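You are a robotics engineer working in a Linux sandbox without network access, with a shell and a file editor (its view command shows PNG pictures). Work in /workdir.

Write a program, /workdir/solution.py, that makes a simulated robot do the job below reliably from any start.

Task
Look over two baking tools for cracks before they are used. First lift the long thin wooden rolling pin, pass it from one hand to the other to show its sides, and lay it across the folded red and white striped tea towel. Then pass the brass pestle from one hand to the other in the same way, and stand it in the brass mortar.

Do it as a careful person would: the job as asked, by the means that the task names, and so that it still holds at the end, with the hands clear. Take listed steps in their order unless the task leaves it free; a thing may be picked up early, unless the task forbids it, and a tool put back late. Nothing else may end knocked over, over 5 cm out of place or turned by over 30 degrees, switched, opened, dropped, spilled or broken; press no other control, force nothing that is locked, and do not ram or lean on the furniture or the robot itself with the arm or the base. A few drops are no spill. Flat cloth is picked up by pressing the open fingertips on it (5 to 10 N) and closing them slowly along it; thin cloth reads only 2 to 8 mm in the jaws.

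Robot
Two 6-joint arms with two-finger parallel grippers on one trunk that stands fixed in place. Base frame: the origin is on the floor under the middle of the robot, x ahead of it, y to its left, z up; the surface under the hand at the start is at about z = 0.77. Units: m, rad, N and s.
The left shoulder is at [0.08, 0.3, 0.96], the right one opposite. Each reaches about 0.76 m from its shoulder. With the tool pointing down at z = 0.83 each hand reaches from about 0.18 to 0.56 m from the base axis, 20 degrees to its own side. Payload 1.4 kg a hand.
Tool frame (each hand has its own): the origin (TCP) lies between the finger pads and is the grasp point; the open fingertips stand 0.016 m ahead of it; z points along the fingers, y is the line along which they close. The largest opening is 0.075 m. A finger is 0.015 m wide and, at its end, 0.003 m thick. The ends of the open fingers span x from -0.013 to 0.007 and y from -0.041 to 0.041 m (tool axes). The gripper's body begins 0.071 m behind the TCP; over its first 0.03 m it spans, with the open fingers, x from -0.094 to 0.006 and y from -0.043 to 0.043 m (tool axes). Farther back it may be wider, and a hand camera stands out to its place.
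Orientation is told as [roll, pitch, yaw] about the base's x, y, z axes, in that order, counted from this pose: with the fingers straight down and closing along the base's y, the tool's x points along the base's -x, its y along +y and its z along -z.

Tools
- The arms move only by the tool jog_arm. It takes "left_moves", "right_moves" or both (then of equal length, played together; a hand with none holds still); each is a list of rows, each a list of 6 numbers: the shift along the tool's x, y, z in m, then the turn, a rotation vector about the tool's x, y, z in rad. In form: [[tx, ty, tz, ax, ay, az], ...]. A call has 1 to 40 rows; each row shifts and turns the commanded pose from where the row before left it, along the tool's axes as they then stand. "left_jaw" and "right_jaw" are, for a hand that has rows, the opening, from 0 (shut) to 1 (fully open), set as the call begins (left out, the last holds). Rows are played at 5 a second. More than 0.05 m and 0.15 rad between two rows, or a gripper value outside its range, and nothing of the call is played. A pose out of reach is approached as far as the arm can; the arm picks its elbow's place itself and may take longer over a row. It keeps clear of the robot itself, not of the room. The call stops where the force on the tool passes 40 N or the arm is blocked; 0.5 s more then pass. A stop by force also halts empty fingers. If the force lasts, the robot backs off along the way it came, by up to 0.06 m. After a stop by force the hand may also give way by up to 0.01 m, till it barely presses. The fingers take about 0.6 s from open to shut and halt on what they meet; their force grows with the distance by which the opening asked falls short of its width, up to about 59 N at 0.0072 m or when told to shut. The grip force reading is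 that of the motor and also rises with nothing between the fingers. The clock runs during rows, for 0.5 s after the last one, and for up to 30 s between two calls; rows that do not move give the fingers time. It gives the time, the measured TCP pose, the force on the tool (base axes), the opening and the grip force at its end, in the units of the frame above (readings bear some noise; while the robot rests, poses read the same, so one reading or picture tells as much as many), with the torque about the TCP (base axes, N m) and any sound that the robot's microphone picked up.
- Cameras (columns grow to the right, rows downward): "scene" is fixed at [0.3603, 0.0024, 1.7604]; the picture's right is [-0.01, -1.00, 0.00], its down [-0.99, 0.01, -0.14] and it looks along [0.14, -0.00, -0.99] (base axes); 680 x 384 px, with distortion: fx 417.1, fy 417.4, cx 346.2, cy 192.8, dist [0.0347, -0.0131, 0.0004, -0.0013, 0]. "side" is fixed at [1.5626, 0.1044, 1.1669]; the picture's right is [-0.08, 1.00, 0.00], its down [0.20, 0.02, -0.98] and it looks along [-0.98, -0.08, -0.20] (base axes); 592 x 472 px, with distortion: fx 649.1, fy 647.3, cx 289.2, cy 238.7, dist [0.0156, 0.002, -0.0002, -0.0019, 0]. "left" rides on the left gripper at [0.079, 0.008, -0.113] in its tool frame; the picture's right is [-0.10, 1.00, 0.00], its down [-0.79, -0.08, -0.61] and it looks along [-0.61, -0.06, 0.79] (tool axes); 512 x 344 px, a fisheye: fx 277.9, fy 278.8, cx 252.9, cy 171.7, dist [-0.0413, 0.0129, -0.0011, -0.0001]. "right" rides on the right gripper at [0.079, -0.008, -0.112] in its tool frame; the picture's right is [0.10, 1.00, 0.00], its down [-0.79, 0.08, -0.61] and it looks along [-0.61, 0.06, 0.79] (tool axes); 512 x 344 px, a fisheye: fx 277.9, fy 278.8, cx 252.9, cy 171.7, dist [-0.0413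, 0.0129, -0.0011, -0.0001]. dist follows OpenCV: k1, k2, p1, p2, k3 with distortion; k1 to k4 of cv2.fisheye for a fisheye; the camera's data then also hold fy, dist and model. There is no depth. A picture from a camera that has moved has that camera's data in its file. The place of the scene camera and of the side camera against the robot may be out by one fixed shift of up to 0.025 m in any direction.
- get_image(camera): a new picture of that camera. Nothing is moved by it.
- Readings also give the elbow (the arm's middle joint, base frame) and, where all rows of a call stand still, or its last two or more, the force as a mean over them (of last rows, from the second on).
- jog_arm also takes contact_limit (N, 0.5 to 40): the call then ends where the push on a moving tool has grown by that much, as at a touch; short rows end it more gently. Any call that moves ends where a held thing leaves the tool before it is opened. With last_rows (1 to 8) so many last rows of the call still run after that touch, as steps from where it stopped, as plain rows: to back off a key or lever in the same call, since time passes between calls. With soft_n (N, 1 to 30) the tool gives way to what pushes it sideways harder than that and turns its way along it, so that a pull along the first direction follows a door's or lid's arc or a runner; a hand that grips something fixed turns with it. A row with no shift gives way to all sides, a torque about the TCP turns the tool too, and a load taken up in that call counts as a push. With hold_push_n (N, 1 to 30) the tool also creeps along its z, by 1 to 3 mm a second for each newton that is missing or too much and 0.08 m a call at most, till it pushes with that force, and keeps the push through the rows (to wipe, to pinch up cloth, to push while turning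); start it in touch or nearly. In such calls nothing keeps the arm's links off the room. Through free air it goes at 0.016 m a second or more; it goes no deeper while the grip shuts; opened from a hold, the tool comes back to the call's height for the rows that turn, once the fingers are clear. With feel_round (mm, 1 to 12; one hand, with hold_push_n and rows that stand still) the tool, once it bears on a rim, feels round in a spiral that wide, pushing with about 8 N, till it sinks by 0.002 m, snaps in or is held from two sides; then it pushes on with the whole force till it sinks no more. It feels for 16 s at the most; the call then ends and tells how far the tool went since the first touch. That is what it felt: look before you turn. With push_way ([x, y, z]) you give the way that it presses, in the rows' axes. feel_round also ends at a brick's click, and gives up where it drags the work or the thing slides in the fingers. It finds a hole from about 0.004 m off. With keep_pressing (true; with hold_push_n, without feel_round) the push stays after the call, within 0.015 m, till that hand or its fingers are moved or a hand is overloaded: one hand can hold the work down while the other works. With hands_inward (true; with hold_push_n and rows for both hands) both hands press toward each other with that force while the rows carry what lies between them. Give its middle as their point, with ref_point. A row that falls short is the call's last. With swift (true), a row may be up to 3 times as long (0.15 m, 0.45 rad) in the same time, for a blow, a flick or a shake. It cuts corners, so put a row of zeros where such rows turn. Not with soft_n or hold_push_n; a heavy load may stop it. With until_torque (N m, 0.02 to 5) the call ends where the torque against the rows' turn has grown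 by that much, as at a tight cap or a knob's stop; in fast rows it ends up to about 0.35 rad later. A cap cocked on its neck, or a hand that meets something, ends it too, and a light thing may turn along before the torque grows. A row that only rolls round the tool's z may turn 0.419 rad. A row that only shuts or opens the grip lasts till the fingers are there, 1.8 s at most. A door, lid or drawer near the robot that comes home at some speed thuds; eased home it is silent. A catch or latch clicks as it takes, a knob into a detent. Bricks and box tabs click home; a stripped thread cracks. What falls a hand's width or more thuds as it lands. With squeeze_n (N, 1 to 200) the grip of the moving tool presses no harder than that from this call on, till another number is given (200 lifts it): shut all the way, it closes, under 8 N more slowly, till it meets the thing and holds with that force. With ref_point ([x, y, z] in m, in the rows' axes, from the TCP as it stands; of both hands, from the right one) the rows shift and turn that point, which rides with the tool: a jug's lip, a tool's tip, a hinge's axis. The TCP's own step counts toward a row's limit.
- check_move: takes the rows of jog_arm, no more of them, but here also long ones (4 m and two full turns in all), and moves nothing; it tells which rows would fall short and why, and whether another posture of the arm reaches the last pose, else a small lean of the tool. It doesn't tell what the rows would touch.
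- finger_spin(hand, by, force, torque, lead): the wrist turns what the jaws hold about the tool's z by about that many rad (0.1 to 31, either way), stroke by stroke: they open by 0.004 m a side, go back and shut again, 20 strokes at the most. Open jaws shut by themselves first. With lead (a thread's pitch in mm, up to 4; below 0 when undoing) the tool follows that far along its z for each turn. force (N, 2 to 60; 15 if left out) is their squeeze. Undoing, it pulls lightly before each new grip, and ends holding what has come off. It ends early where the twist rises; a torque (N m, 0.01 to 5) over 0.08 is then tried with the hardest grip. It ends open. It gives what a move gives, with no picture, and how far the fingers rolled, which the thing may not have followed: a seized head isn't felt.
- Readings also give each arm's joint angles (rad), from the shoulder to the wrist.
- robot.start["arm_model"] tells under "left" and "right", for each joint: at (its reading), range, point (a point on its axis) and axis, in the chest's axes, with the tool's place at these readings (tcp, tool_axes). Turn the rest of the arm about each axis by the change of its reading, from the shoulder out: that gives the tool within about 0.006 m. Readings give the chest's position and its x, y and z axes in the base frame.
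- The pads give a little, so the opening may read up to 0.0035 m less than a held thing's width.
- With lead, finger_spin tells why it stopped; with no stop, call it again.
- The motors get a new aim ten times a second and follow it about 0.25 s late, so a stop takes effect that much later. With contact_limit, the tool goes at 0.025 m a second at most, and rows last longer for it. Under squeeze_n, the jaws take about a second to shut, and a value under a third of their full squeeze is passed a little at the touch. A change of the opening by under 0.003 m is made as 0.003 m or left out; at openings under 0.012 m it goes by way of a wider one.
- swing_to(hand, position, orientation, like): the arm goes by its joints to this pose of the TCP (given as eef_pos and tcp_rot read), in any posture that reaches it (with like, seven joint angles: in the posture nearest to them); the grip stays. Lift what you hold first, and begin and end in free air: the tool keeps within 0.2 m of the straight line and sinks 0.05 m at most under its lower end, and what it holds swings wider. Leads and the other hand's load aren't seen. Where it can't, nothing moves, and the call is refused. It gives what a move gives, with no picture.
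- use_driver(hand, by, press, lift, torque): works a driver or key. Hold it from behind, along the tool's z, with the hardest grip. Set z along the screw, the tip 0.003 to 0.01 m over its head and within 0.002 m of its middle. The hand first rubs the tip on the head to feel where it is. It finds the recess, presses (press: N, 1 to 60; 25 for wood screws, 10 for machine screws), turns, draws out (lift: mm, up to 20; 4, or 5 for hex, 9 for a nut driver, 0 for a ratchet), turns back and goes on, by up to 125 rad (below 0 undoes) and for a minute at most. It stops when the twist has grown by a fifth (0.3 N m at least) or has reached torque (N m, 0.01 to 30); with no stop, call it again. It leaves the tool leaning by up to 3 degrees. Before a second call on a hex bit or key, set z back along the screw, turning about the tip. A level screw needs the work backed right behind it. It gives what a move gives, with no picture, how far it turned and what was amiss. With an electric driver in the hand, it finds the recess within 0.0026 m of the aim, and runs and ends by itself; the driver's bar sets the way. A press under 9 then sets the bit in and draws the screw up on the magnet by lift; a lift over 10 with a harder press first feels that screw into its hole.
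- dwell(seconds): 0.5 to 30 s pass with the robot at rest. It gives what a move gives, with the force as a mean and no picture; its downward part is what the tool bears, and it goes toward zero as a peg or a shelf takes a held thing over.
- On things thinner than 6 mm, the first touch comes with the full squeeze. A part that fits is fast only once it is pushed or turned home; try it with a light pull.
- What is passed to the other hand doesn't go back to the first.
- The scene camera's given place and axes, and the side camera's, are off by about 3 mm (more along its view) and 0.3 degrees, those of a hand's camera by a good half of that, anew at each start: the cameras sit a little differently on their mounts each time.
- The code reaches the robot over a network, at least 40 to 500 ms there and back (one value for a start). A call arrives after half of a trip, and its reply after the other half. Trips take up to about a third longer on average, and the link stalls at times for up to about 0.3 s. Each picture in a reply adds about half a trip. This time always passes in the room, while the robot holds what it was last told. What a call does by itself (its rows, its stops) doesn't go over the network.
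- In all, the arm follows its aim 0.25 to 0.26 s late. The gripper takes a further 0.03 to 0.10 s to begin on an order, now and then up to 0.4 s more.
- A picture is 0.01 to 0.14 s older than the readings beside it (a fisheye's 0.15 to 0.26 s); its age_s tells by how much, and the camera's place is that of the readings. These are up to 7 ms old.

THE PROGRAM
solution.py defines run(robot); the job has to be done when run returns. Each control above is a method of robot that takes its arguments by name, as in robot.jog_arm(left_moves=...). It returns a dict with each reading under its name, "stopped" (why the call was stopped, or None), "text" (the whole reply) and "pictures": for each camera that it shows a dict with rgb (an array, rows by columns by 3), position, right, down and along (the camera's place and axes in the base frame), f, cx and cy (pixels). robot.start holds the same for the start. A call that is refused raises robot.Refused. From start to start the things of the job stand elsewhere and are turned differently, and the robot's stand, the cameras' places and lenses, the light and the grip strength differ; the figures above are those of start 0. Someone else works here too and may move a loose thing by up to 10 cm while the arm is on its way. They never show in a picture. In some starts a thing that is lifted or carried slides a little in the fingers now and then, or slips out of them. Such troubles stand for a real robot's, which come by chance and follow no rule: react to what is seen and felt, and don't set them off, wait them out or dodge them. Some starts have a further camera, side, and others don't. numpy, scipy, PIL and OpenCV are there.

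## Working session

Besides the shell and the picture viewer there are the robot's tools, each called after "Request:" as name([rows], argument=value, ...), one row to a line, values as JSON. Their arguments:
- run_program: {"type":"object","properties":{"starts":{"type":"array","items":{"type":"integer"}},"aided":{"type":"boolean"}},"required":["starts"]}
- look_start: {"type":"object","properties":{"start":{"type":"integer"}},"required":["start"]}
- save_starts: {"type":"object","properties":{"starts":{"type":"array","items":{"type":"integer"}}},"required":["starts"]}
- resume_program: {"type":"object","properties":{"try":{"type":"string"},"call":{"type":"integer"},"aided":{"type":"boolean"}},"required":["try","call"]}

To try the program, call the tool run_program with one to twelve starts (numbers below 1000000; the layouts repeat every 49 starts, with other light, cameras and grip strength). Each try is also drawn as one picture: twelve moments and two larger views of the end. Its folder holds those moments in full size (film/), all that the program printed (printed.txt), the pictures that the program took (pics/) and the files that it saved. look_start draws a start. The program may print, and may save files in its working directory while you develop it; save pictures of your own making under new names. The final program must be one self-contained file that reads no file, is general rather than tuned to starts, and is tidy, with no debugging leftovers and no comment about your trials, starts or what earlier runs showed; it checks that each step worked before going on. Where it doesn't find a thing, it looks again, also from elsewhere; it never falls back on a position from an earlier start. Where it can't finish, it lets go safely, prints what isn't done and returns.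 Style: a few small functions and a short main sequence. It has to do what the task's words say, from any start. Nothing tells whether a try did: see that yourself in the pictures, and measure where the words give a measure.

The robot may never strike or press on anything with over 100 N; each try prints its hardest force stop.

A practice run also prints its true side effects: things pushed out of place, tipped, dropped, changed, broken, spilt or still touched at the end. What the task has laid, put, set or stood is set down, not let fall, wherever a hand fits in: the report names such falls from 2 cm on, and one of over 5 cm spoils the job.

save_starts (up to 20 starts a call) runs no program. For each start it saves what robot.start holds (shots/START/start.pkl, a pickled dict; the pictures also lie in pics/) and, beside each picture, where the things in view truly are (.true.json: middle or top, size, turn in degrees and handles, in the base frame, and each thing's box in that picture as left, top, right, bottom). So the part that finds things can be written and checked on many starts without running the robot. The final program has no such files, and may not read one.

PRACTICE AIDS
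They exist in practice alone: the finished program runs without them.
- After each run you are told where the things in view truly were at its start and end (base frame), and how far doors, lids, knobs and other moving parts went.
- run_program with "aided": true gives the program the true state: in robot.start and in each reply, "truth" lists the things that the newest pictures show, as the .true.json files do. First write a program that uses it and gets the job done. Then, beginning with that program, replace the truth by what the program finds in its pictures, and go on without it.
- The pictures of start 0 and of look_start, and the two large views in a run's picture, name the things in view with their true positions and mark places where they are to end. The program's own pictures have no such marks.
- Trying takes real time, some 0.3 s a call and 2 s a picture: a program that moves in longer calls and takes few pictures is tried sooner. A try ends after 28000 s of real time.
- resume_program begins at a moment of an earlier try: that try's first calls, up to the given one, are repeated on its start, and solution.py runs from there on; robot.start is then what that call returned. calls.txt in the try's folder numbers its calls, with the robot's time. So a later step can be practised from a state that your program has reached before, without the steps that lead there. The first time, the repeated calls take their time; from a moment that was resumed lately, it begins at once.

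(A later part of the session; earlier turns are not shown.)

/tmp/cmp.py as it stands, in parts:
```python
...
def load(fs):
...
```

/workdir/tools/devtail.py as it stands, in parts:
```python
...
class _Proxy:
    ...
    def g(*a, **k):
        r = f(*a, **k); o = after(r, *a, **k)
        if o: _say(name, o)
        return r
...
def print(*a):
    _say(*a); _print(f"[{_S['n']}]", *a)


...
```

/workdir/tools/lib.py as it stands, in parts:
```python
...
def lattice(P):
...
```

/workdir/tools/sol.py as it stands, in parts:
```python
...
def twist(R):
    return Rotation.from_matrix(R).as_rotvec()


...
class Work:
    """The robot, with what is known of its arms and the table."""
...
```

```bash
cd /workdir && export OMP_NUM_THREADS=1 && grep -v "plan_route" runs/019_start1518/dev.txt | cut -c1-220 | head -60; cat src/b_kin.py; cat tools/devtail.py; cat tools/rp.py
```

```text
[  0   0.0] register [  5.3 -44.5   1.7][-0.4  0.2 -0.7]
[  0   0.0] register [ 3.4 25.3  2.4][ 2.1  3.1 -1. ]
[  1   3.3] slide left miss[0.6 0.6 2.4][-0.  -0.1  0.1] F[-2.9  0.5 -2.8]
[  3   9.1] slide right miss[ 1.   0.5 -0.1][ 0.  -0.  -0.1] F[-0.4 -0.1 -2.6]
[  5  12.2] register [-0.6 -2.   6.6][ 0.6  0.3 -0.5]
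[  6  12.2] register [-2.6  4.1 -4.3][0.4 0.1 0. ]
[  7  12.2] fit pes m-0.98
[  7  12.2] fit pes m0.40
[  7  12.2] fit pes m0.47
[  7  12.2] fit pes m0.41
[  7  12.2] fit pes m0.10
[  7  12.2] fit pes m-1.58
[  7  12.2] fit pes m-1.66
[  7  12.2] find mor[742 -51 809] err[0.  0.  0.6] tilt0 | tea[ 513 -293  778]h55 s0.0 err[ 4.3 -0.2  0.5] tilt0 | rol[556 -54 781]h145 s0.0 err[-2.9  1.9  0.2] tilt0 | pes[667  52 784]h-52 s-0.1 err[ 0.8 -0.8 -0.3] tilt
[  7  12.2] plan_take left 4.2
[  7  12.2] plan_goal right 14.7 st113 ln6.1 w1 off[0. 0. 0.]
[  7  12.2] plan_take right 4.2
[  7  12.2] plan_goal left 28.5 st140 ln19.3 w-1 off[-0.  0.  0.]
[  7  12.2] plan_take left 4.2
[  9  26.8] register [ 8.2  2.5 -2.9][ 1.1 -0.5  1.4]
[ 10  26.8] fit rol m-0.39
[ 10  26.8] fit rol m-0.40
[ 10  26.8] fit rol m-0.25
[ 10  26.8] find rol[556 -54 781]h145 s0.0 err[-2.9  1.9  0.2] tilt0
[ 10  26.8] Trouble: the rolling pin is no longer where it was
[ 13  38.3] register [-0.1 -4.4  1.7][-0.2 -0.4 -0.4]
[ 14  38.3] register [-0.5 -0.5 -0. ][ 0.1 -0.  -0. ]
[ 15  38.3] fit rol m0.80
[ 15  38.3] fit rol m0.80
[ 15  38.3] fit pes m0.59
[ 15  38.3] fit pes m-0.68
[ 15  38.3] fit pes m0.48
[ 15  38.3] fit pes m0.57
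[ 15  38.3] fit pes m0.52
[ 15  38.3] fit pes m0.25
[ 15  38.3] fit pes m-1.53
[ 15  38.3] fit pes m-1.59
[ 15  38.3] find mor[742 -51 809] err[-0.  -0.1  0.5] tilt0 | tea[ 513 -293  778]h55 s0.0 err[ 4.3 -0.2  0.5] tilt0 | rol[556 -54 781]h145 s0.0 err[-2.9  1.9  0.3] tilt0 | pes[667  52 784]h-52 s-0.1 err[ 0.9 -0.8 -0.5] t
[ 15  38.3] plan_take left 4.1
[ 15  38.3] plan_goal right 15.0 st111 ln8.9 w1 off[0. 0. 0.]
[ 15  38.3] plan_take right 4.2
[ 15  38.3] plan_goal left 27.9 st134 ln19.8 w-1 off[ 0.  0. -0.]
[ 15  38.3] plan_take left 4.1
[ 17  52.3] register [-0.1  0.6 -1.7][ 0.5 -0.3  0.8]
[ 18  52.3] fit rol m-0.47
[ 18  52.3] fit rol m-0.51
[ 18  52.3] fit rol m-0.21
[ 18  52.3] find rol[556 -54 781]h145 s0.0 err[-2.9  1.9  0.3] tilt0
[ 18  52.3] Trouble: the rolling pin is no longer where it was
[ 21  63.4] register [ 3.2 -0.8  2.3][-0.3 -0.1 -0.8]
[ 22  63.4] register [-0.5 -0.4  0.1][ 0.  -0.  -0.1]
[ 23  63.4] fit pes m0.46
[ 23  63.4] fit pes m-0.66
[ 23  63.4] fit pes m0.43
[ 23  63.4] fit pes m0.46
[ 23  63.4] fit pes m0.40
[ 23  63.4] fit pes m-0.04
[ 23  63.4] fit pes m-1.46
[ 23  63.4] fit pes m-1.63
[ 23  63.4] find mor[742 -51 809] err[-0.1 -0.1  0.5] tilt0 | tea[ 513 -293  778]h55 s0.0 err[ 4.3 -0.2  0.5] tilt0 | rol[556 -54 781]h145 s0.0 err[-2.9  1.9  0.3] tilt0 | pes[667  52 783]h-52 s-0.2 err[ 0.8 -0.8 -0.6] t
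# ---------------------------------------------------------------- the arms

# The elbow is kept well short of straight, where the arm loses control of it.
LIMITS = np.array([[-2.5, -1.535, 0.52, -1.535, -1.535, -2.059], [2.5, 2.059, 3.054, 1.535, 1.535, 2.059]])
JOINT_AXES = (2, 1, 1, 1, 0, 2)
LINKS = np.array([[20, 0, 0], [0, 0, 264], [-60, 0, 245], [0, 0, 74], [0, 0, 0], [44, 0, 166.4]]) / 1000
GIVE = np.array([0.0, 0.0125, 0.0125, 0.07, 0.07, 0.07])
CAMERA, JAWS = np.array([0.079, 0, -0.113]), 0.075

# Balls (x, y, z, radius in mm) that cover a finger, with y counted from its pad, and the links.
FINGER = np.array([[0, 2, 10, 6], [-3, 5, -2, 9], [-17, 5, -8, 9], [-3, 9, -18, 11], [-30, 9, -22, 11],
                   [-5, 12, -38, 13], [-45, 12, -38, 13], [-7, 12, -60, 14], [-40, 12, -60, 14],
                   [-64, 12, -50, 13], [-85, 12, -64, 14]]) / 1000
COVER = {1: [[0, 0, z, 50] for z in (0, -66, -132, -198)],
         2: [[0, 0, z, 46] for z in (0, -61, -122, -184)],
         3: [[0, 0, 0, 42], [-60, 0, 0, 42]],
         5: [[x, y, -88, 22] for x in (-14, -46, -78) for y in (-24, 24)]
         + [[-44, 0, -125, 42], [15, 0, -124, 10], [45, 0, -124, 10], [85, 0, -120, 22]]}


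class Arm:
    """An arm and what it holds. Its joints read with offsets and its root is shifted; this error
    is learnt from the hand camera."""

    def __init__(self, hand, reply):
        self.hand, self.side = hand, 1 if hand == "left" else -1
        self.root = np.array([0.06, 0.3 * self.side, 0.96])
        self.error, self.fixes = np.zeros(9), []
        self.load = self.other = None
        self.read(reply)
        self.aim = self.joints

    def read(self, reply):
        q, sign = reply[self.hand + "_joint angles"], -self.side
        self.joints = np.array([sign * q[0], q[1], q[3], q[4], sign * (q[5] - np.pi / 2), sign * q[6]])
        self.gap = reply[self.hand + "_finger_gap"]

    def chain(self, joints, error):
        """The far end and the axes of each link."""
        place, axes, frames = self.root + error[6:], np.eye(3), []
        for axis, link, angle in zip(JOINT_AXES, LINKS, np.moveaxis(joints + error[:6], -1, 0)):
            axes = axes @ about(axis, angle)
            place = place + axes @ link
            frames.append((place, axes))
        return frames

    def tool(self, joints=None):
        return self.chain(self.joints if joints is None else joints, self.error)[-1]

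    def as_read(self, joints):
        return self.chain(joints, np.zeros(9))[-1]

    def reach(self, place, axes):
        """Joint readings for tool poses; NaN where the arm is too short."""
        x, y, z = np.moveaxis(place - axes @ LINKS[5] - self.root - self.error[6:], -1, 0)
        yaw = np.arctan2(y, x)
        hand = about(2, -yaw) @ axes
        pitch = np.arctan2(hand[..., 0, 2], hand[..., 2, 2]) % (2 * np.pi)
        out = np.hypot(x, y) - LINKS[0, 0] - LINKS[3, 2] * np.sin(pitch)
        up = z - LINKS[3, 2] * np.cos(pitch)
        upper, fore = length(LINKS[1:3])
        with np.errstate(invalid="ignore"):
            bend = np.arccos((out ** 2 + up ** 2 - upper ** 2 - fore ** 2) / (2 * upper * fore))
        shoulder = np.arctan2(out, up) - np.arctan2(fore * np.sin(bend), upper + fore * np.cos(bend))
        elbow = bend - np.arctan2(LINKS[2, 0], LINKS[2, 2])
        swivel, roll = -np.arcsin(hand[..., 1, 2].clip(-1, 1)), np.arctan2(hand[..., 1, 0], hand[..., 1, 1])
        return vector(yaw, shoulder, elbow, pitch - shoulder - elbow, swivel, roll) - self.error[:6]

    def balls(self, joints, gap):
        """Balls that cover the links and, last, the fingers."""
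        frames, finger = self.chain(joints, self.error), FINGER + [0, gap / 2, 0, 0]
        parts = [placed(np.array(balls) / 1000, *frames[link]) for link, balls in COVER.items()]
        return np.concatenate(parts + [placed(finger * [1, sign, 1, 1], *frames[5]) for sign in (1, -1)], -2)

    def body(self):
        """Balls that cover the arm and its load as they are now."""
        load = [rod_balls(self.load[0], carried(self.load[1], self.tool()))] if self.load else []
        return np.concatenate([self.balls(self.joints, self.gap)] + load)

    def sag(self, joints):
        """How far the joints stay behind their aim under the load's weight."""
        if not self.load:
            return 0.0
        shape, grip = self.load
        middle, axis = carried(grip, self.tool(joints[..., None, :] + 1e-3 * np.eye(7, 6, -1)))
        height = (middle + shape.balance * axis)[..., 2]
        return GIVE * shape.weight * (height[..., 1:] - height[..., :1]) / 1e-3

    def learn(self, place, axes, covariance):
        """Take in a true pose of the tool at the present joints; the newest counts most."""
        self.fixes.append((self.joints, place, axes, covariance))
        joints, places, turns, covariances = map(np.array, zip(*self.fixes))
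        doubt = np.r_[np.full(len(joints) - 1, 3.0), 1][:, None, None] * np.diag(np.repeat([0.001, 0.004], 3))
        weights = np.linalg.inv(np.linalg.cholesky(covariances + doubt ** 2))

        def misses(error):
            p, R = self.chain(joints, error)[-1]
            return np.r_[apply(weights, np.c_[p - places, twist(R @ back(turns))]).ravel(),
                         error / [0.03, 0.03, 0.03, 0.05, 0.05, 0.05, 0.02, 0.02, 0.012]]

        self.error = least_squares(misses, self.error, x_scale=0.01).x




# ================================================================ development only
import pickle as _pk, time as _tm, traceback as _tb
np.set_printoptions(precision=1, suppress=True, linewidth=200)
_N = {PIN: 'thin rolling pin', PESTLE: 'brass pestle', MORTAR: 'brass mortar', TOWEL: 'folded tea towel'}
_S = dict(log=[], n=0, truth={}, ref=None, t=0.0, work=None, out=[])


def _say(*a):
    _S['out'].append(f"[{_S['n']:3d} {_S['t']:5.1f}] " + ' '.join(str(x) for x in a))


class _Proxy:
    def __init__(s, robot):
        s.robot, s.start, s.Refused = robot, robot.start, robot.Refused
        s.note(robot.start)
        _S['log'].append(dict(kind='start', reply=robot.start))

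    def note(s, r):
        _S['t'] = r.get('time', _S['t'])
        t = r.get('truth') or []
        for x in (t['things'] if isinstance(t, dict) else t):
            _S['truth'][x['name']] = x

    def jog_arm(s, **k):
        r = s.robot.jog_arm(**k); _S['n'] += 1; s.note(r); w = _S['work']
        _S['log'].append(dict(kind='jog', n=_S['n'], args=k, reply={a: b for a, b in r.items() if a != 'pictures'},
                              aim=[a.aim for a in w.arms], err=[a.error.copy() for a in w.arms],
                              load=[a.load and (a.load[0].name, a.load[1]) for a in w.arms]))
        if r['stopped'] or 'as far' in r['text'] or 'sound' in r['text'].lower() or 'thud' in r['text']:
            _say('!!', r['text'].split('time:')[0][:300].replace('\n', ' '), r.get('sound'))
        return r

    def get_image(s, **k):
        r = s.robot.get_image(**k); _S['n'] += 1; s.note(r); w = _S['work']
        _S['log'].append(dict(kind='pic', n=_S['n'], args=k, reply=r, err=[a.error.copy() for a in w.arms],
                              joints=[a.joints.copy() for a in w.arms], gap=[a.gap for a in w.arms],
                              load=[a.load and (a.load[0].name, a.load[1]) for a in w.arms],
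                              poses={a.name: b for a, b in w.table.poses.items()}))
        return r


def _cmp(shape, pose):
    t = _S['truth'].get(_N[shape])
    o = f"{shape.name[:3]}{(pose[0] * 1000).round().astype(int)}"
    if shape is not MORTAR:
        o += f"h{np.degrees(np.arctan2(pose[1][1], pose[1][0])):.0f} s{np.degrees(np.arcsin(pose[1][2].clip(-1, 1))):.1f}"
    if t is None:
        return o
    if _S['ref'] is None and shape is MORTAR:
        _S['ref'] = (pose[0] - t['centre']) * [1, 1, 0]
    return o + f" err{(pose[0] - t['centre'] - (0 if _S['ref'] is None else _S['ref'])) * 1000} tilt{t['tilt']}"


def _wrap(owner, name, after):
    f = getattr(owner, name) if owner else globals()[name]

    def g(*a, **k):
        r = f(*a, **k); o = after(r, *a, **k)
        if o: _say(name, o)
        return r
    setattr(owner, name, g) if owner else globals().__setitem__(name, g)


def _grip(g):
    m, a = g; c = m - (m @ a) * a
    return f"st{-(m @ a) * 1000:.0f} ln{np.degrees(np.arctan2(a[2] * -np.sign(a[0]), abs(a[0]))):.1f} w{-np.sign(a[0]):.0f} off{c * 1000}"


def _held(r, w, arm, *a):
    return f"{arm.hand} gap{arm.gap * 1000:.1f} {_grip(arm.load[1])} " + _cmp(arm.load[0], carried(arm.load[1], arm.tool())) if arm.load else None


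def _force(arm):
    return np.array([x for x in _S['log'] if x['kind'] == 'jog'][-1]['reply'][arm.hand + '_force'])


_wrap(Work, 'find', lambda r, w, v, shapes: ' | '.join(_cmp(s, w.table.poses[s]) if s in w.table.poses else 'NO ' + s.name for s in sorted(shapes, key=lambda s: s is not MORTAR)))
_wrap(None, 'register', lambda r, *a: 'none' if r is None else f"{r[0] * 1000}{np.degrees(twist(r[1]))}")
_wrap(None, 'check_grip', _held)
_wrap(None, 'clasp', _held)
_wrap(None, 'fit', lambda r, shape, pose, spread, views, *a: f"{shape.name[:3]} m{r[1]:.2f}" if r[1] < 0.85 or len(a) > 1 else None)
_wrap(None, 'check_place', lambda r, w, shape, v: f"{r * 1000:.1f} " + _cmp(shape, w.table.poses[shape]))
_wrap(Work, 'slide', lambda r, w, arm, goal, *a: f"{arm.hand} miss{(arm.tool()[0] - arm.tool(goal)[0]) * 1000}{np.degrees(twist(arm.tool()[1] @ arm.tool(goal)[1].T))} F{_force(arm)}")
_wrap(None, 'touch_down', lambda r, w, arm, goal: f"miss{(arm.tool()[0] - arm.tool(goal)[0]) * 1000} F{_force(arm)} " + _held(r, w, arm))
_wrap(None, 'plan_route', lambda r, t, arm, goal: f"{arm.hand} to{(arm.tool(goal)[0] * 1000).round()} worst{strain(t, arm, r[1:-1], arm.gap, arm.load, arm.other.body()).max():.1f}")
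_wrap(None, 'plan_take', lambda r, t, arm, shape, *a: f"{arm.hand} {r[0]:.1f}")
_wrap(None, 'plan_goal', lambda r, t, arm, shape, *a: f"{arm.hand} {r[0]:.1f} {_grip(r[2])}")
_init, _print = Work.__init__, print


def _work_init(w, robot):
    _S['work'] = w; _init(w, robot)


def print(*a):
    _say(*a); _print(f"[{_S['n']}]", *a)


Work.__init__, _run = _work_init, run


def run(robot):
    t0 = _tm.process_time()
    try:
        _run(_Proxy(robot))
    except Exception:
        print(_tb.format_exc())
    finally:
        _print('calls', _S['n'], 'time', _S['t'], 'cpu', round(_tm.process_time() - t0))
        open('dev.txt', 'w').write('\n'.join(_S['out']) + '\n')
        _pk.dump(_S['log'], open('log.pkl', 'wb'))
# replay helpers: rebuild the views of a logged look
import sys,pickle; sys.path.insert(0,'/workdir/tools')
from sol import *
np.set_printoptions(precision=1,suppress=True,linewidth=200)
SH={s.name:s for s in (PIN,PESTLE,MORTAR,TOWEL)}
N={PIN:'thin rolling pin',PESTLE:'brass pestle',MORTAR:'brass mortar',TOWEL:'folded tea towel'}
class R: pass
_c={}
def logof(run):
    if run not in _c:
        _c.clear(); log=pickle.load(open(f'/workdir/runs/{run}/log.pkl','rb')); r=R(); r.start=log[0]['reply']; _c[run]=log,Work(r)
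    return _c[run]
def looks(run):
    log,_=logof(run); out=[]; cur=[]
    for e in log[1:]:
        if e['kind']=='pic':
            cur.append(e['n'])
            if e['args']['camera']=='scene': out.append(cur); cur=[]
        else: cur=[]
    return out
def replay(run,ns):
    log,w=logof(run); views=[]; truth={}
    for n in ns:
        e=[x for x in log if x.get('n')==n][0]
        for a,q,g,er,ld in zip(w.arms,e['joints'],e['gap'],e['err'],e['load']):
            a.joints,a.gap,a.error,a.load=q,g,er,ld and (SH[ld[0]],ld[1]); a.fixes=a.fixes[:1]
        learn=Arm.learn; Arm.learn=lambda *a: None
        views.append(w.view(e['args']['camera'],e['reply'])); views[-1].rgb=e['reply']['pictures'][e['args']['camera']]['rgb']; Arm.learn=learn
        w.table.poses={SH[k]:v for k,v in e['poses'].items()}
        t=e['reply'].get('truth') or []
        for x in (t['things'] if isinstance(t,dict) else t): truth[x['name']]=x
    return w,views[::-1],truth
def top(v,z=TABLE): return np.dstack([v.from_above(v.rgb[...,k],z) for k in (2,1,0)])[::-1,::-1].astype(np.uint8)
def grey(m): return cv2.cvtColor(((m.clip(-1,1)+1)*127).astype(np.uint8)[::-1,::-1],cv2.COLOR_GRAY2BGR)
def save(name,rows,sc=1): cv2.imwrite(f'/workdir/view/{name}.png',cv2.resize(np.vstack([np.hstack(r) for r in rows]),None,fx=sc,fy=sc,interpolation=cv2.INTER_AREA))
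```

```bash
cd /workdir && cat src/d_plan.py
```

```text
# ---------------------------------------------------------------- planning

TRUNK = [([0.08, 0, 0.868], [0.12, 0.42, 0.028]), ([0, 0, 1.2], [0.06, 0.06, 0.5])]
OPENING, BLOCKED, ARM_BALLS = 0.05, 1000.0, 10
MARGINS = np.array([0.3, 0.3, 0.12, 0.3, 0.3, 0.3])
FINGERTIPS = np.array([[x, y * (OPENING / 2 + 0.003), 0.017, 0] for x in (-0.008, 0.007) for y in (-1, 1)])


class Table:
    """The things of the job where they rest, and maps of the table top and the clutter on it."""

    def __init__(self):
        self.poses = {}
        self.clutter, self.edge = np.full((2, *GRID.shape[:2]), -0.01)

    def chart(self, views, lattice):
        """Whatever is not bare cloth, a known thing or beyond the table's edge counts as clutter."""
        def signed(mask):
            return (distance_transform_edt(mask) - distance_transform_edt(~mask)) * CELL

        free = bare_cloth(views, lattice)
        hull = cv2.convexHull(cv2.findNonZero(morph(free, cv2.MORPH_OPEN, 0.04 / CELL).astype(np.uint8)))
        self.edge = signed(cv2.fillConvexPoly(np.zeros(free.shape, np.uint8), hull, 1) > 0)
        for view in views:
            free |= (self.edge < 0.025) & (view.from_above(view.yellow > 0.1 if view.fisheye else view.light < 9, TABLE) > 0.5)
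        points = vector(GRID[..., 0], GRID[..., 1], TABLE)
        for shape, pose in self.poses.items():
            for z in (0.0, shape.height, 2 * pose[0][2] - 2 * TABLE):
                free |= self.distance(shape, points + (views[0].place - points) * z / (views[0].place[2] - TABLE)) < 0.022
        self.clutter = signed(morph(free, cv2.MORPH_CLOSE, 0.015 / CELL) > 0) - 0.008

    def without(self, shape):
        rest = copy(self)
        rest.poses = {other: pose for other, pose in self.poses.items() if other is not shape}
        return rest

    @staticmethod
    def at(chart, points):
        cell = ((points[..., :2] - GRID[0, 0]) / CELL).round().astype(int).clip(0, np.array(chart.shape) - 1)
        return chart[cell[..., 0], cell[..., 1]]

    def distance(self, shape, points, wall=1.0):
        middle, axis = self.poses[shape]
        along, across, third = np.moveaxis((points - middle) @ frame(axis, UP + 1e-3 * AHEAD), -1, 0)
        if shape is TOWEL:
            return outside(abs(along) - shape.s[-1], abs(across) - shape.r[0], abs(third) - shape.height)
        radial = np.hypot(across, third) - np.interp(along, shape.s, shape.r)
        return outside(np.maximum(radial, -radial - wall), abs(along) - shape.s[-1])

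    def room(self, balls):
        """The gap between each ball and the table, whatever is on it and the robot's trunk.
        Clutter is only roughly known, so it never quite bars the way."""
        points = balls[..., :3]
        clutter = outside(self.at(self.clutter, points), points[..., 2] - CLUTTER_TOP)
        gaps = [points[..., 2] - TABLE, np.maximum(clutter, balls[..., 3] - 0.004)]
        gaps += [outside(*np.moveaxis(abs(points - middle) - half, -1, 0)) for middle, half in TRUNK]
        gaps += [self.distance(shape, points, 0.007 if shape is MORTAR else 1.0) for shape in self.poses]
        return np.minimum.reduce(gaps) - balls[..., 3]

    def hazard(self, points):
        """How bad a place it is to hold something over: near the edge, or near other things."""
        below = points * [1, 1, 0] + TABLE * UP
        gaps = [self.at(self.clutter, below)] + [self.distance(shape, below) for shape in self.poses if shape is not TOWEL]
        return 5 * ramp(self.at(self.edge, below), 0.15, 0.0) + sum(3 * ramp(gap, 0.12, 0.0) ** 2 for gap in gaps)


def strain(table, arm, joints, gap, load=None, partner=None):
    """What it costs to stand so near the joints' ends, the things around and the partner's balls."""
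    slack = np.minimum(joints - LIMITS[0], LIMITS[1] - joints)
    cost, fits = np.full(slack.shape[:-1], np.inf), (slack > 0).all(-1)
    balls = arm.balls(joints[fits], gap)
    room, links = np.full(balls.shape[:-1], np.inf), balls.shape[1] - 2 * len(FINGER)
    if load:
        grip = [np.broadcast_to(part, fits.shape + (3,))[fits] for part in load[1]]
        rod = rod_balls(load[0], carried(grip, arm.tool(joints[fits])))
        room = np.concatenate([room, apart(rod, balls[:, :links])], 1)
        balls = np.concatenate([balls, rod], 1)
    if partner is not None:
        berth = 0.03 * (np.arange(balls.shape[1]) < ARM_BALLS)
        room = np.minimum(room, apart(balls, partner if partner.ndim == 2 else partner[fits]) - berth)
    room = np.minimum(room, table.room(balls))
    cost[fits] = ((np.maximum(1 - room / 0.04, 0) ** 3).sum(1) + 12 * ramp(room[:, :links].min(1), 0.025, -0.005) ** 2
                  + 2 * ramp(room.min(1), 0.0, -0.005) ** 2 + BLOCKED * (room.min(1) < -0.005)
                  + 8 * (ramp(slack[fits], MARGINS, 0) ** 3).sum(1))
    return cost


def cheapest(trial, bounds, count=2500, rounds=5):
    """Evolve parameters within their bounds to the least cost. trial(*parameters) gives the costs
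    and further arrays; those of the best are returned."""
    random, (low, high) = np.random.default_rng(0), np.array(bounds, float).T
    x = np.vstack([(low + high) / 2, random.uniform(low, high, (3 * count, len(low)))])
    for size in 0.12 * 0.55 ** np.arange(rounds):
        elite = x[np.argsort(trial(*x.T)[0])[:max(count // 80, 5)]]
        young = random.choice(elite, count // 3) + random.normal(size=(count // 3, len(low))) * size * (high - low)
        x = np.vstack([elite, young.clip(low, high)])
    results = trial(*x.T)
    return [result[np.argmin(results[0])] for result in results]


def travel_cost(arm, joints):
    return 0.4 * np.nan_to_num(length(joints - arm.joints))


def plan_way(table, arm, joints, gap, load, distance):
    """The joints at the far end of the freest straight way out from `joints`."""
    place, axes = arm.tool(joints)

    def trial(*direction):
        way = unit(vector(*direction))
        path = arm.reach(place + way[:, None] * np.linspace(0, distance, 9)[1:, None], axes)
        cost = strain(table, arm, path, gap, load, arm.other.body())
        return np.minimum(cost, 100 + cost / 100).mean(1) + 4 * (way @ axes[:, 1]) ** 2 - way @ (UP - axes[:, 2]), path[:, -1]

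    cost, end = cheapest(trial, [(-1, 1)] * 3, 150, 4)
    if not np.isfinite(cost):
        raise NoWay(f"the {arm.hand} hand has no straight way there")
    return end


def plan_route(table, arm, goal):
    """A joint path to the goal, bent where it has to be, and with room for the load to sag."""
    t = np.linspace(0, 1, 26)[:, None]

    def trial(*bends):
        first, second = vector(*bends[:6])[:, None], vector(*bends[6:])[:, None]
        path = arm.joints + t * (goal - arm.joints) + np.sin(np.pi * t) * first + np.sin(2 * np.pi * t) * second
        cost = strain(table, arm, path[:, 1:-1], arm.gap, arm.load, arm.other.body()).sum(1)
        if arm.load:
            tool = arm.tool(path[:, 1:-1])
            rod = rod_balls(arm.load[0], carried(arm.load[1], tool))
            rod[..., 2] = np.maximum(rod[..., 2] - 0.7 * length(rod[..., :3] - tool[0][..., None, :]), TABLE + 0.05)
            cost += ramp(table.room(rod).min(2), 0.02, -0.02).sum(1)
        return cost + 6 * (length(first) + 2 * length(second))[:, 0], cost, path

    _, cost, path = trial(*np.zeros((12, 1)))
    if cost[0] < 4:
        return path[0]
    _, cost, path = cheapest(trial, [(-0.6, 0.6)] * 6 + [(-0.2, 0.2)] * 6, 100)
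    if cost > BLOCKED:
        raise NoWay(f"the {arm.hand} arm has no free way")
    return path


def plan_take(table, arm, shape, stations, leans, ways):
    """Cost and joints of the best grasp on a lying rod, with the fingertips down beside it."""
    pose = table.poses[shape]

    def trial(station, lean, way, tilt):
        toward = tilt[:, None] * np.cross(UP, pose[1]) - UP
        place, axes = holding(grip_at(station, lean, way), pose, toward)
        depth = (placed(FINGERTIPS, place, axes)[..., 2].min(1) - pose[0][2] + shape.height) / axes[:, 2, 2]
        joints = arm.reach(place - depth[:, None] * axes[..., 2], axes)
        return (strain(table, arm, joints, OPENING) + travel_cost(arm, joints) + (tilt / 0.08) ** 2 + ((lean - np.mean(leans)) / 0.4) ** 2
                + ((station - np.mean(stations)) / np.ptp(stations) * 12) ** 2), joints

    return cheapest(trial, [stations, leans, ways, (-0.3, 0.3)])


def plan_put(table, arm, shape, rest, bounds, grip=None):
    """Cost, joints and grip to set a rod down. rest(*parameters) gives its pose, the way to point
    the fingers and a cost; without a grip, the best one is sought too."""
    def trial(station, lean, way, *parameters):
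        held = grip or grip_at(station, lean, way)
        pose, toward, cost = rest(*parameters)
        joints = arm.reach(*holding(held, pose, toward))
        cost = cost + strain(table, arm, joints, OPENING, (shape, held)) + travel_cost(arm, joints)
        if grip is None:
            cost += ((station - np.mean(stations)) / np.ptp(stations) * 3) ** 2 + ((np.sign(way) * lean - np.mean(leans)) / 0.15) ** 2
        return cost, joints, *np.broadcast_arrays(*held, joints[:, :3])[:2]

    stations, leans, ways = PUTTING_GRIPS[shape]
    cost, joints, *held = cheapest(trial, [stations, leans, ways] + bounds)
    return cost, joints, held


def lying_at(table, arm, shape, centre, play, steepest=0.0):
    """Ways to lay a rod down within `play` of `centre`, well away from the other things; the
    pestle with its head to the arm, as it has to lie to be taken for standing up. If it cannot
    be held level, one end may be set down first."""
    def rest(x, y, heading, tilt, steep):
        rise = steepest * (ramp(steep, 0.5, 1) - ramp(-steep, 0.5, 1))
        axis = np.sqrt(1 - rise ** 2)[:, None] * level(heading) + rise[:, None] * UP
        middle = centre + vector(x, y, shape.height + abs(rise) * shape.s[-1])
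        cost = (6 * (x * x + y * y) / play ** 2 + (tilt / 0.15) ** 2 + 200 * abs(rise)
                + 50 * ramp(table.at(table.edge, middle), 0.07, 0.0))
        if shape is PESTLE:
            cost = cost - 5 * (axis * unit(middle - arm.root)).sum(1)
        for other in {MORTAR, PESTLE} & set(table.poses) - {shape}:
            gap = table.distance(other, rod_balls(shape, (middle, axis))[..., :3]).min(1)
            cost = cost + 8 * ramp(gap, 0.14, 0.0) ** 2
        return (middle, axis), tilt[:, None] * np.cross(UP, axis) - UP, cost

    return rest, [(-play, play), (-play, play), (-4, 4), (-0.5, 0.5), (-1, 1)]


def standing_in(table, arm):
    """Ways to stand the pestle in the mortar; off centre or leaning only where reach demands it."""
    floor = np.r_[table.poses[MORTAR][0][:2], MORTAR_FLOOR]
    inward = unit((arm.root - floor) * [1, 1, 0])

    def rest(offset, tilt, heading):
        axis = unit(UP + np.maximum(tilt, 0)[:, None] * inward)
        middle = floor + offset[:, None] * inward + PESTLE.s[-1] * axis
        return (middle, axis), level(heading), (offset / 0.006) ** 2 + 150 * np.maximum(tilt, 0)

    return rest, [(0, 0.012), (-0.4, 0.3), (-2, 2)]


def plan_goal(table, arm, shape, grip=None):
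    if shape is PESTLE:
        return plan_put(table, arm, shape, *standing_in(table, arm), grip)
    return plan_put(table, arm, shape, *lying_at(table, arm, shape, np.r_[table.poses[TOWEL][0][:2], TOWEL_TOP], 0.025), grip)


def plan_meeting(table, giver, grip):
    """Joints of the giver and the taker at which the taker gets this grip, low over the table."""
    taker, (shape, given) = giver.other, giver.load

    def trial(x, y, z, heading, slope, giver_roll, taker_roll):
        pose = vector(x, y, z), unit(level(heading) + np.tan(slope)[:, None] * UP)
        around = frame(pose[1], UP)
        tools = [holding(held, pose, apply(around, vector(0.0, np.sin(roll), np.cos(roll))))
                 for held, roll in ((given, giver_roll), (grip, taker_roll))]
        giving, taking = giver.reach(*tools[0]), taker.reach(*tools[1])
        waiting = taker.reach(tools[1][0] - 0.07 * tools[1][1][..., 2], tools[1][1])
        fits = np.all([((q > LIMITS[0]) & (q < LIMITS[1])).all(1) for q in (giving, taking, waiting)], 0)
        cost, mine = np.full(len(x), np.inf), giver.balls(giving[fits], OPENING)
        cost[fits] = (strain(table, giver, giving[fits], giver.gap, giver.load)
                      + strain(table, taker, taking[fits], OPENING, (shape, grip), mine)
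                      + strain(table, taker, waiting[fits], OPENING, None, mine))
        cost += (travel_cost(giver, giving) + travel_cost(taker, taking) + ((z - 0.9) / 0.04) ** 2
                 + table.hazard(pose[0]) + 2 * np.cos(giver_roll - taker_roll) ** 4)
        return cost, giving, taking

    cost, giving, taking = cheapest(trial, [(0.35, 0.65), (-0.2, 0.2), (0.88, 1.05), (-4, 4), (-0.6, 1.2),
                                            (-2.2, 2.2), (-2.2, 2.2)], 4000, 6)
    if cost > BLOCKED:
        raise NoWay(f"the hands cannot meet at the {shape.name}")
    return giving, taking


def plan_watch(table, arm, point, along):
    """Joints from which the hand camera sees a point between the fingers, best along a given line."""
    gaze = unit(UP - 0.5 * AHEAD)

    def trial(distance, heading, slope):
        look = unit(level(heading) - slope[:, None] * UP)
        axes = frame(look, -UP) @ frame(gaze, AHEAD).T
        joints = arm.reach(point - distance[:, None] * look - axes @ CAMERA, axes)
        return (3 * strain(table, arm, joints, JAWS, None, arm.other.body() + [0, 0, 0, 0.04]) + travel_cost(arm, joints)
                + ((distance - 0.38) / 0.05) ** 2 + ((slope - 0.55) / 0.3) ** 2 - 4 * abs(level(heading) @ along)), joints

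    cost, joints = cheapest(trial, [(0.3, 0.6), (-2, 2), (0.3, 1.2)], 600)
    return joints if cost < BLOCKED else arm.joints


# Stations, leans and ways of the grips with which a rod is first lifted, and last set down. A rod
# that is held off its balance has to lie nearly square in the pads, or it swings.
LIFTING_GRIPS = {PIN: [(-0.17, 0.17), (-0.4, 0.8), (-1, 1)], PESTLE: [(-0.05, 0.018), (-0.2, 1.1), (-1, 1)]}
PUTTING_GRIPS = {PIN: [(0.085, 0.14), (-0.35, 0.55), (-1, 1)], PESTLE: [(0.028, 0.042), (-0.3, 0.1), (1, 1)]}
```

```bash
cd /workdir && export OMP_NUM_THREADS=1 && ls shots | tr '\n' ' '; ls shots/$(ls shots | head -1); cat > tools/t_alias.py <<'E'
import sys,pickle,glob,json; sys.path.insert(0,'/workdir/tools')
from sol import *
import sol
np.set_printoptions(precision=1,suppress=True,linewidth=200)
class R: pass
regs=[]; _r=sol.register
def reg(*a):
    r=_r(*a); regs.append(r); return r
sol.register=reg
def starts():
    seen=set()
    for f in sorted(glob.glob('/workdir/shots/*/start.pkl')):
        n=int(f.split('/')[-2]); seen.add(n); yield n,pickle.load(open(f,'rb'))
    for f in sorted(glob.glob('/workdir/runs/01[4-9]*/log.pkl')+glob.glob('/workdir/runs/02*/log.pkl')):
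        n=int(f.split('/')[-2].split('start')[1].split('_')[0])
        if n not in seen: seen.add(n); yield n,pickle.load(open(f,'rb'))[0]['reply']
if __name__=='__main__':
  for n,s in starts():
    r=R(); r.start=s; regs.clear(); w=Work(r)
    st=w.lattice[0]
    print(n,'pitch %.1f ang %.0f'%(abs(st)*1000,np.degrees(np.angle(st))),*[('none' if g is None else f"{g[0]*1000}{np.degrees(twist(g[1]))}") for g in regs],flush=True)
E
python tools/t_alias.py
```

```text
0 1 10 11 12 13 14 15 16 17 18 19 2 20 21 22 23 24 25 26 27 28 29 3 30 31 32 33 34 35 36 37 38 39 4 40 41 42 43 44 45 46 47 48 49 5 50 51 52 53 54 55 56 57 58 59 6 7 8 9 pics
start.pkl
table.pkl
0 pitch 70.2 ang 0 [-14.2  -8.7   1.9][-2.4  3.5 -7.8] [-12.7  -5.6  -1.4][-0.8  1.5 -6.1]
1 pitch 70.8 ang 0 [14.4  9.  -1.7][ 2.1  1.6 -2.2] [14.   7.7  1.9][ 0.3 -7.3 -1.4]
10 pitch 70.5 ang -0 [17.1 18.3  0.4][-0.9  0.8 -3.4] [ 8.9 18.1  1.1][ 2.3 -3.1 -2. ]
11 pitch 70.5 ang -0 none [ -3.2 -22.4  -1.1][-1.1 -2.2  2.5]
12 pitch 71.0 ang -0 [11.   9.6  2.4][-1.6  3.1 -0. ] [12.3  5.6  1.3][ 0.7 -0.5  0.7]
13 pitch 70.7 ang 0 [ -5.2 -20.2   5.8][ 1.1  0.3 -1.6] [ -7.4 -20.3   6.8][ 2.3  1.7 -0.4]
14 pitch 70.7 ang -0 [17.   5.6  0.7][ 0.2 -1.1 -2.5] [18.2  6.3  0.7][ 1.4 -3.2  2.6]
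15 pitch 70.6 ang -0 [23.9 -2.1  0.7][ 0.9  3.5 -1.1] [27.1 -5.  -2.1][ 0.1 -0.8  1.3]
16 pitch 70.6 ang 0 none [-14.3  -0.5   2.3][ 0.3 -2.5 -3.5]
17 pitch 70.8 ang -45 [-12.9  12.8   1.1][-1.7 -2.  -0.5] [-12.9  13.1   2.4][0.1 2.8 1.1]
18 pitch 70.6 ang -0 [-24.    3.1   5.4][-0.4  0.6 -3.6] [-24.2   2.    0.4][-0.1  0.3 -1.1]
19 pitch 70.7 ang 0 [  2.8 -18.3   0.3][-1.9  1.  -1. ] [  5.1 -22.8  -0.9][ 0.4 -0.9 -1.2]
2 pitch 70.5 ang 0 [-15.6   8.2   0.4][1.2 0.7 8.3] [-19.2  12.4   1.2][ 0.4 -0.6 -0.2]
20 pitch 70.4 ang 0 [8.7 8.3 0.3][ 0.2 -3.3  1. ] [10.6  9.1 -1.7][-1.5  0.4 -0.9]
21 pitch 70.6 ang 45 [ -6.3 -10.7   1.6][-1.  -0.1  1.6] [ -8.2 -11.3   2.7][-0.   0.8 -0.9]
22 pitch 70.9 ang -0 [ 1.2 21.5 -0. ][-0.2 -1.2  2.1] [-3.4 24.1  4.1][-0.7 -0.5  2.8]
23 pitch 70.5 ang -0 [-8.9 -9.3 -0.7][-0.1  0.1  3. ] [-13.   -9.9   0. ][ 0.4 -1.8  1.9]
24 pitch 70.8 ang 0 [-9.7 15.3 -0.4][ 1.8 -0.1 -1.6] [-7.9 10.   1.9][-1.3  1.6  3.8]
25 pitch 70.6 ang -0 [-6.  17.5  1.6][ 2.1  0.4 -3.1] [-6.  17.8 -0.1][-1.8  3.  -0.2]
26 pitch 70.7 ang -45 [-8.1 -7.2 -0.3][-1.2 -3.9  2. ] [-9.6 -5.8  1.6][1.5 3.6 0.1]
27 pitch 70.7 ang -0 none [20.3 -4.6  2.3][ 1.8 -4.  -1.5]
28 pitch 70.9 ang -0 [ -6.2 -17.8   1. ][ 0.   2.5 -1.9] [ -4.7 -22.1  -2. ][ 0.1 -0.2  1.5]
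29 pitch 70.7 ang 0 [-21.6   1.2   2.8][-0.4 -2.7 -2.7] [-20.7  -2.4   0.6][2.4 2.8 4.4]
3 pitch 71.1 ang -0 [-4.   9.7 -1.1][ 0.5  0.8 -5. ] [-5.7  4.2  3.5][1.4 1.2 1.1]
30 pitch 70.8 ang -0 none [-17.4   3.2   1.4][-1.5 -0.1  5.3]
31 pitch 71.1 ang -0 none [-21.1  -8.    0.1][-0.6 -3.3  2. ]
32 pitch 70.4 ang 0 [-16.7   7.4   0.7][ 0.3 -1.4  2.7] [-13.3  12.4   4. ][0.1 3.9 0.6]
33 pitch 70.3 ang -0 none [ -5.5 -13.7  -0. ][ 0.9 -4.  -2.3]
34 pitch 70.9 ang 0 none [ -6.8 -15.5   2.1][-1.5 -3.4  2.4]
35 pitch 70.3 ang -45 [ 1.2 21.1 -1.2][ 1.   3.6 -2.5] [ 4.6 21.6 -1.2][-0.2  0.6  1.8]
36 pitch 70.5 ang -0 [15.9 12.3  0.2][-0.1 -1.7 -2. ] [17.  13.7 -2.7][ 0.7  0.7 -2. ]
37 pitch 71.2 ang -0 [14.8 -6.6  0.7][ 0.2  1.9 -3.6] [  8.6 -18.5   3.3][ 2.2 -1.  -2.2]
38 pitch 70.5 ang -0 [  7.4 -15.1   2.2][-0.   0.3  0.4] [  1.2 -14.8  -0.6][ 1.6 -0.6  2.6]
39 pitch 70.6 ang -0 [-14.9   1.8  -1. ][-1.5  2.5  0.6] [-18.6   4.4   4.3][1.3 3.1 0.5]
4 pitch 70.6 ang 0 [  2.3 -13.4  -3.2][0.8 1.1 1.8] [ -1.  -13.9   6.5][-1.3 -1.4  2.2]
40 pitch 70.4 ang 0 [-16.3  10.4   1.5][-1.8  5.1 -1. ] [-9.8 13.9 -1.4][ 0.8 -1.  -0.3]
41 pitch 70.7 ang -0 [-15.4   3.5   3.3][ 1.2 -4.  -0.6] [-15.3   5.6   0.3][1.5 1.5 2.2]
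42 pitch 70.5 ang 0 none [13.   4.9  1. ][ 0.6 -1.6  0.1]
43 pitch 70.6 ang -45 [ 14.8 -13.8  -0.2][-2.6  1.6  4.1] [ 15.9 -16.9  -0. ][-0.8  3.3 -0.2]
44 pitch 70.3 ang -0 [-17.1   1.7  -1.6][ 1.1  0.8 -0.9] [-18.1   6.4   1.6][0.  3.2 0.6]
45 pitch 70.4 ang -0 [-3.4 -9.9 -0.7][-0.1 -0.4  2.8] [-8.7 -7.1  2.2][ 0.3  0.4 -0.5]
46 pitch 70.9 ang -0 [-12.5  15.5   1.7][-0.4 -0.6  1.3] [-19.3  13.7   0.6][-0.3  1.3  0. ]
47 pitch 70.6 ang -0 [  6.7 -15.3   0.7][0.2 1.2 1.6] [  2.1 -18.    2. ][ 0.6 -0.6  3.3]
48 pitch 70.9 ang 0 [-13.6  -6.    3.1][-0.1  0.1 -1. ] [-12.9  -7.2   4.1][ 2.1  2.9 -1.1]
49 pitch 70.5 ang 0 none [-7.3 22.7  3.8][-0.9  1.5 -5.8]
5 pitch 70.2 ang -0 [  7.1 -11.   -0.9][-1.4  2.5  0.8] [  1.3 -11.    0.5][-0.8  0.   3.8]
50 pitch 70.5 ang 0 [11.4 15.4 -3.1][ 1.9  1.  -1.9] [14.3 13.  -1.2][ 0.3 -7.2 -1.3]
51 pitch 70.5 ang -0 [-6.7 -5.9  2.8][1.2 0.5 8.4] [-11.4  -4.1   4.3][ 0.4 -0.8 -0.1]
52 pitch 70.9 ang 0 [ 4.4 18.9  0.8][ 0.6  1.1 -4.6] [ 5. 14.  1.][1.7 1.3 1.5]
53 pitch 70.7 ang -0 [4.9 9.4 1.2][0.8 1.2 1.4] [ 0.7 12.4  2. ][-1.4 -1.4  2.1]
54 pitch 70.5 ang -0 none [-11.   19.6   1. ][-0.7 -0.4  3. ]
55 pitch 70.7 ang 0 [-2.9 16.3  2.4][-0.4  3.6  1.8] [-4.2 16.4  4.1][-1.8 -7.1  3.3]
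56 pitch 70.9 ang 45 [-5.8 -8.5  0.7][-0.9  0.3 -1.1] [-8.9 -6.7  0.5][-0.9 -4.7 -3. ]
57 pitch 70.9 ang 0 [-14.3  -3.2  -1.1][-1.1  0.9  1.8] [-16.9  -5.7   3.6][ 1.6  0.3 -0.7]
58 pitch 70.4 ang -0 [-14.3   9.3   3.8][-2.8 -1.9 -2.4] [-15.3   8.    0.3][-1.7 -0.6  0.5]
59 pitch 71.0 ang 0 [25.3  6.1  0.8][-0.7  0.4 -2.5] [28.  -0.7  0. ][ 2.4 -2.9 -1.3]
6 pitch 70.2 ang 0 [13.   3.8  2.7][-0.3  3.9  2.1] [17.8  6.8  2.7][-1.8 -6.9  3.6]
7 pitch 70.1 ang -45 [-10.1 -14.9  -1.5][-0.8  0.1 -0.9] [-11.   -9.6  -0.3][-0.7 -4.7 -2.9]
8 pitch 70.5 ang 0 [13.9 13.2 -2.7][-1.1  0.9  1.5] [18.6 13.7 -0.3][ 1.7  0.2 -0.9]
9 pitch 71.0 ang 0 [21.2  6.1  3.6][-3.  -1.6 -2.3] [21.4 -2.1  0.9][-2.1 -0.7  0.8]
152 pitch 70.5 ang -0 [14.  12.7  2.2][-1.1  2.3  1. ] [14.2  8.   1.7][-0.8 -0.   3.3]
305 pitch 70.6 ang -0 none [-11.2  -5.6  -1.6][-0.9 -2.3  2.7]
492 pitch 70.0 ang -0 [-11.2  17.4   1.6][1.2 0.4 8.2] [-10.9  25.2  -0.4][ 0.7 -0.7 -0.2]
547 pitch 70.7 ang -0 [-10.7  -9.   -1.4][-1.1  1.2  1.4] [-13.   -5.3   1.1][ 1.7  0.5 -0.9]
598 pitch 70.8 ang -0 [ 14.8 -14.6   1.5][-0.5  0.1 -2.9] [ 10.8 -16.3   5.3][ 2.3 -3.1 -1.2]
649 pitch 70.8 ang 0 [14.5 -2.1  0.7][-1.5  3.4  0.3] [15.6 -5.5  4.3][ 0.7 -0.5  0.8]
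700 pitch 70.5 ang 0 [-11.5  -6.7   2.1][ 0.1 -1.  -2.2] [-13.1  -4.8  -0.3][ 1.5 -3.6  2.4]
751 pitch 71.1 ang 0 [  6.7 -10.2   1. ][0.8 0.4 1.3] [  5.9 -13.8   4.7][ 0.4 -2.6 -3. ]
802 pitch 70.4 ang 0 [ 3.5  9.3 -0.4][-0.7  0.8 -3.1] [4.3 9.7 0.4][-0.3  0.2 -0.6]
853 pitch 70.7 ang -0 [-2.5 14.2  2.8][ 0.2 -3.2  0.7] [-3.3 16.5  3. ][-1.4  0.7 -0.9]
904 pitch 70.7 ang 0 [ -8.5 -11.3   1.8][-0.3 -0.8  2.1] [-10.1 -13.7   4.2][-0.8 -0.4  3. ]
1006 pitch 71.0 ang 45 [15.6  4.6  1.1][-1.1 -3.8  1.9] [13.5  2.2  6.3][1.3 3.6 0.3]
1057 pitch 70.4 ang 0 [-13.   15.   -0.6][ 0.1  2.6 -1.7] [-12.2  16.6   2.4][ 0.3 -0.3  1.5]
1108 pitch 70.3 ang 0 none [ -1.4 -12.9  -1.6][-1.3 -0.1  5.8]
1159 pitch 71.0 ang -0 [-16.6  -0.9   1. ][ 0.4 -1.5  2.6] [-18.3  -0.    3. ][0.1 4.1 0.5]
1210 pitch 70.8 ang 0 [ 8.7 13.8  1.5][-3.3 -0.6  1.7] [7.7 4.5 3.2][-1.4 -3.4  2.7]
1261 pitch 70.6 ang 0 [10.1  6.3  3.1][ 0.1 -1.3 -1.7] [15.4  9.3 -0.5][ 0.7  0.5 -1.9]
1312 pitch 70.6 ang -0 [19.1 18.3 -0.4][-0.   0.6  0.7] [19.5 14.3  0.2][ 1.7 -0.5  2.8]
955 pitch 70.8 ang 0 [ -9.2 -16.1  -0.6][ 2.1  0.  -1.1] [-13.3 -19.4   4.6][-1.4  1.5  3.6]
110 pitch 70.5 ang 0 [ -2.5 -16.3  -1.2][-1.6  3.2  0.2] [  1.9 -17.6  -0.7][ 1.  -0.7  0.7]
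61 pitch 70.5 ang 0 [-19.6  -7.1  -1.7][-1.4  3.4  0.4] [-19.1  -5.1   3. ][ 0.9 -0.5  0.8]
1471 pitch 70.5 ang 0 [22.  -4.4  1. ][ 2.1  1.2 -2.2] [19.3 -5.8  2.8][ 0.5 -7.3 -1.3]
1474 pitch 70.8 ang -0 [ -2.9 -12.9   1.9][1.  0.8 1.5] none
1476 pitch 70.7 ang -0 [-3.7 18.  -1.2][-0.8  3.6  1.4] [-8.  16.5 -0.8][-1.9 -7.   2.9]
1483 pitch 70.9 ang 0 [ 6.6 18.   2.2][ 1.1  0.6 -1.7] [ 8.3 18.   4.9][ 2.5  1.7 -0.4]
1484 pitch 70.3 ang -0 [23.6 14.7 -1.8][ 0.1 -1.2 -2.5] [24.9 19.3  1.3][ 1.4 -3.2  2.3]
1485 pitch 70.9 ang 0 [-9.1 25.  -2.8][ 0.4  3.2 -1.4] [-7.8 21.2  2.9][-0.  -0.7  1.6]
1490 pitch 70.9 ang 0 [-4.4  7.1  1.1][ 0.4 -3.2  1.1] [-3.5  6.8  1.5][-1.6  0.6 -0.8]
1491 pitch 70.7 ang 45 [11.1 13.7  2.5][-1.  -0.   1.6] [14.  14.1  3.2][ 0.1  1.1 -0.9]
1494 pitch 70.7 ang 0 [-17.    3.9   0.3][ 2.2 -0.1 -1. ] [-15.1   3.4   1.3][-1.4  1.4  3.8]
1495 pitch 70.6 ang 0 [-21.6  -4.8   4.1][ 2.4  0.3 -2.3] [-19.9  -2.3   2.4][-1.9  2.8 -0.1]
1506 pitch 70.6 ang 0 [16.  -5.9 -2.9][ 0.  -1.5 -1.7] [17.1 -8.7  1.5][ 0.8  0.8 -2. ]
1518 pitch 70.5 ang 0 [  5.3 -44.5   1.7][-0.4  0.2 -0.7] [ 3.4 25.3  2.4][ 2.1  3.1 -1. ]
```

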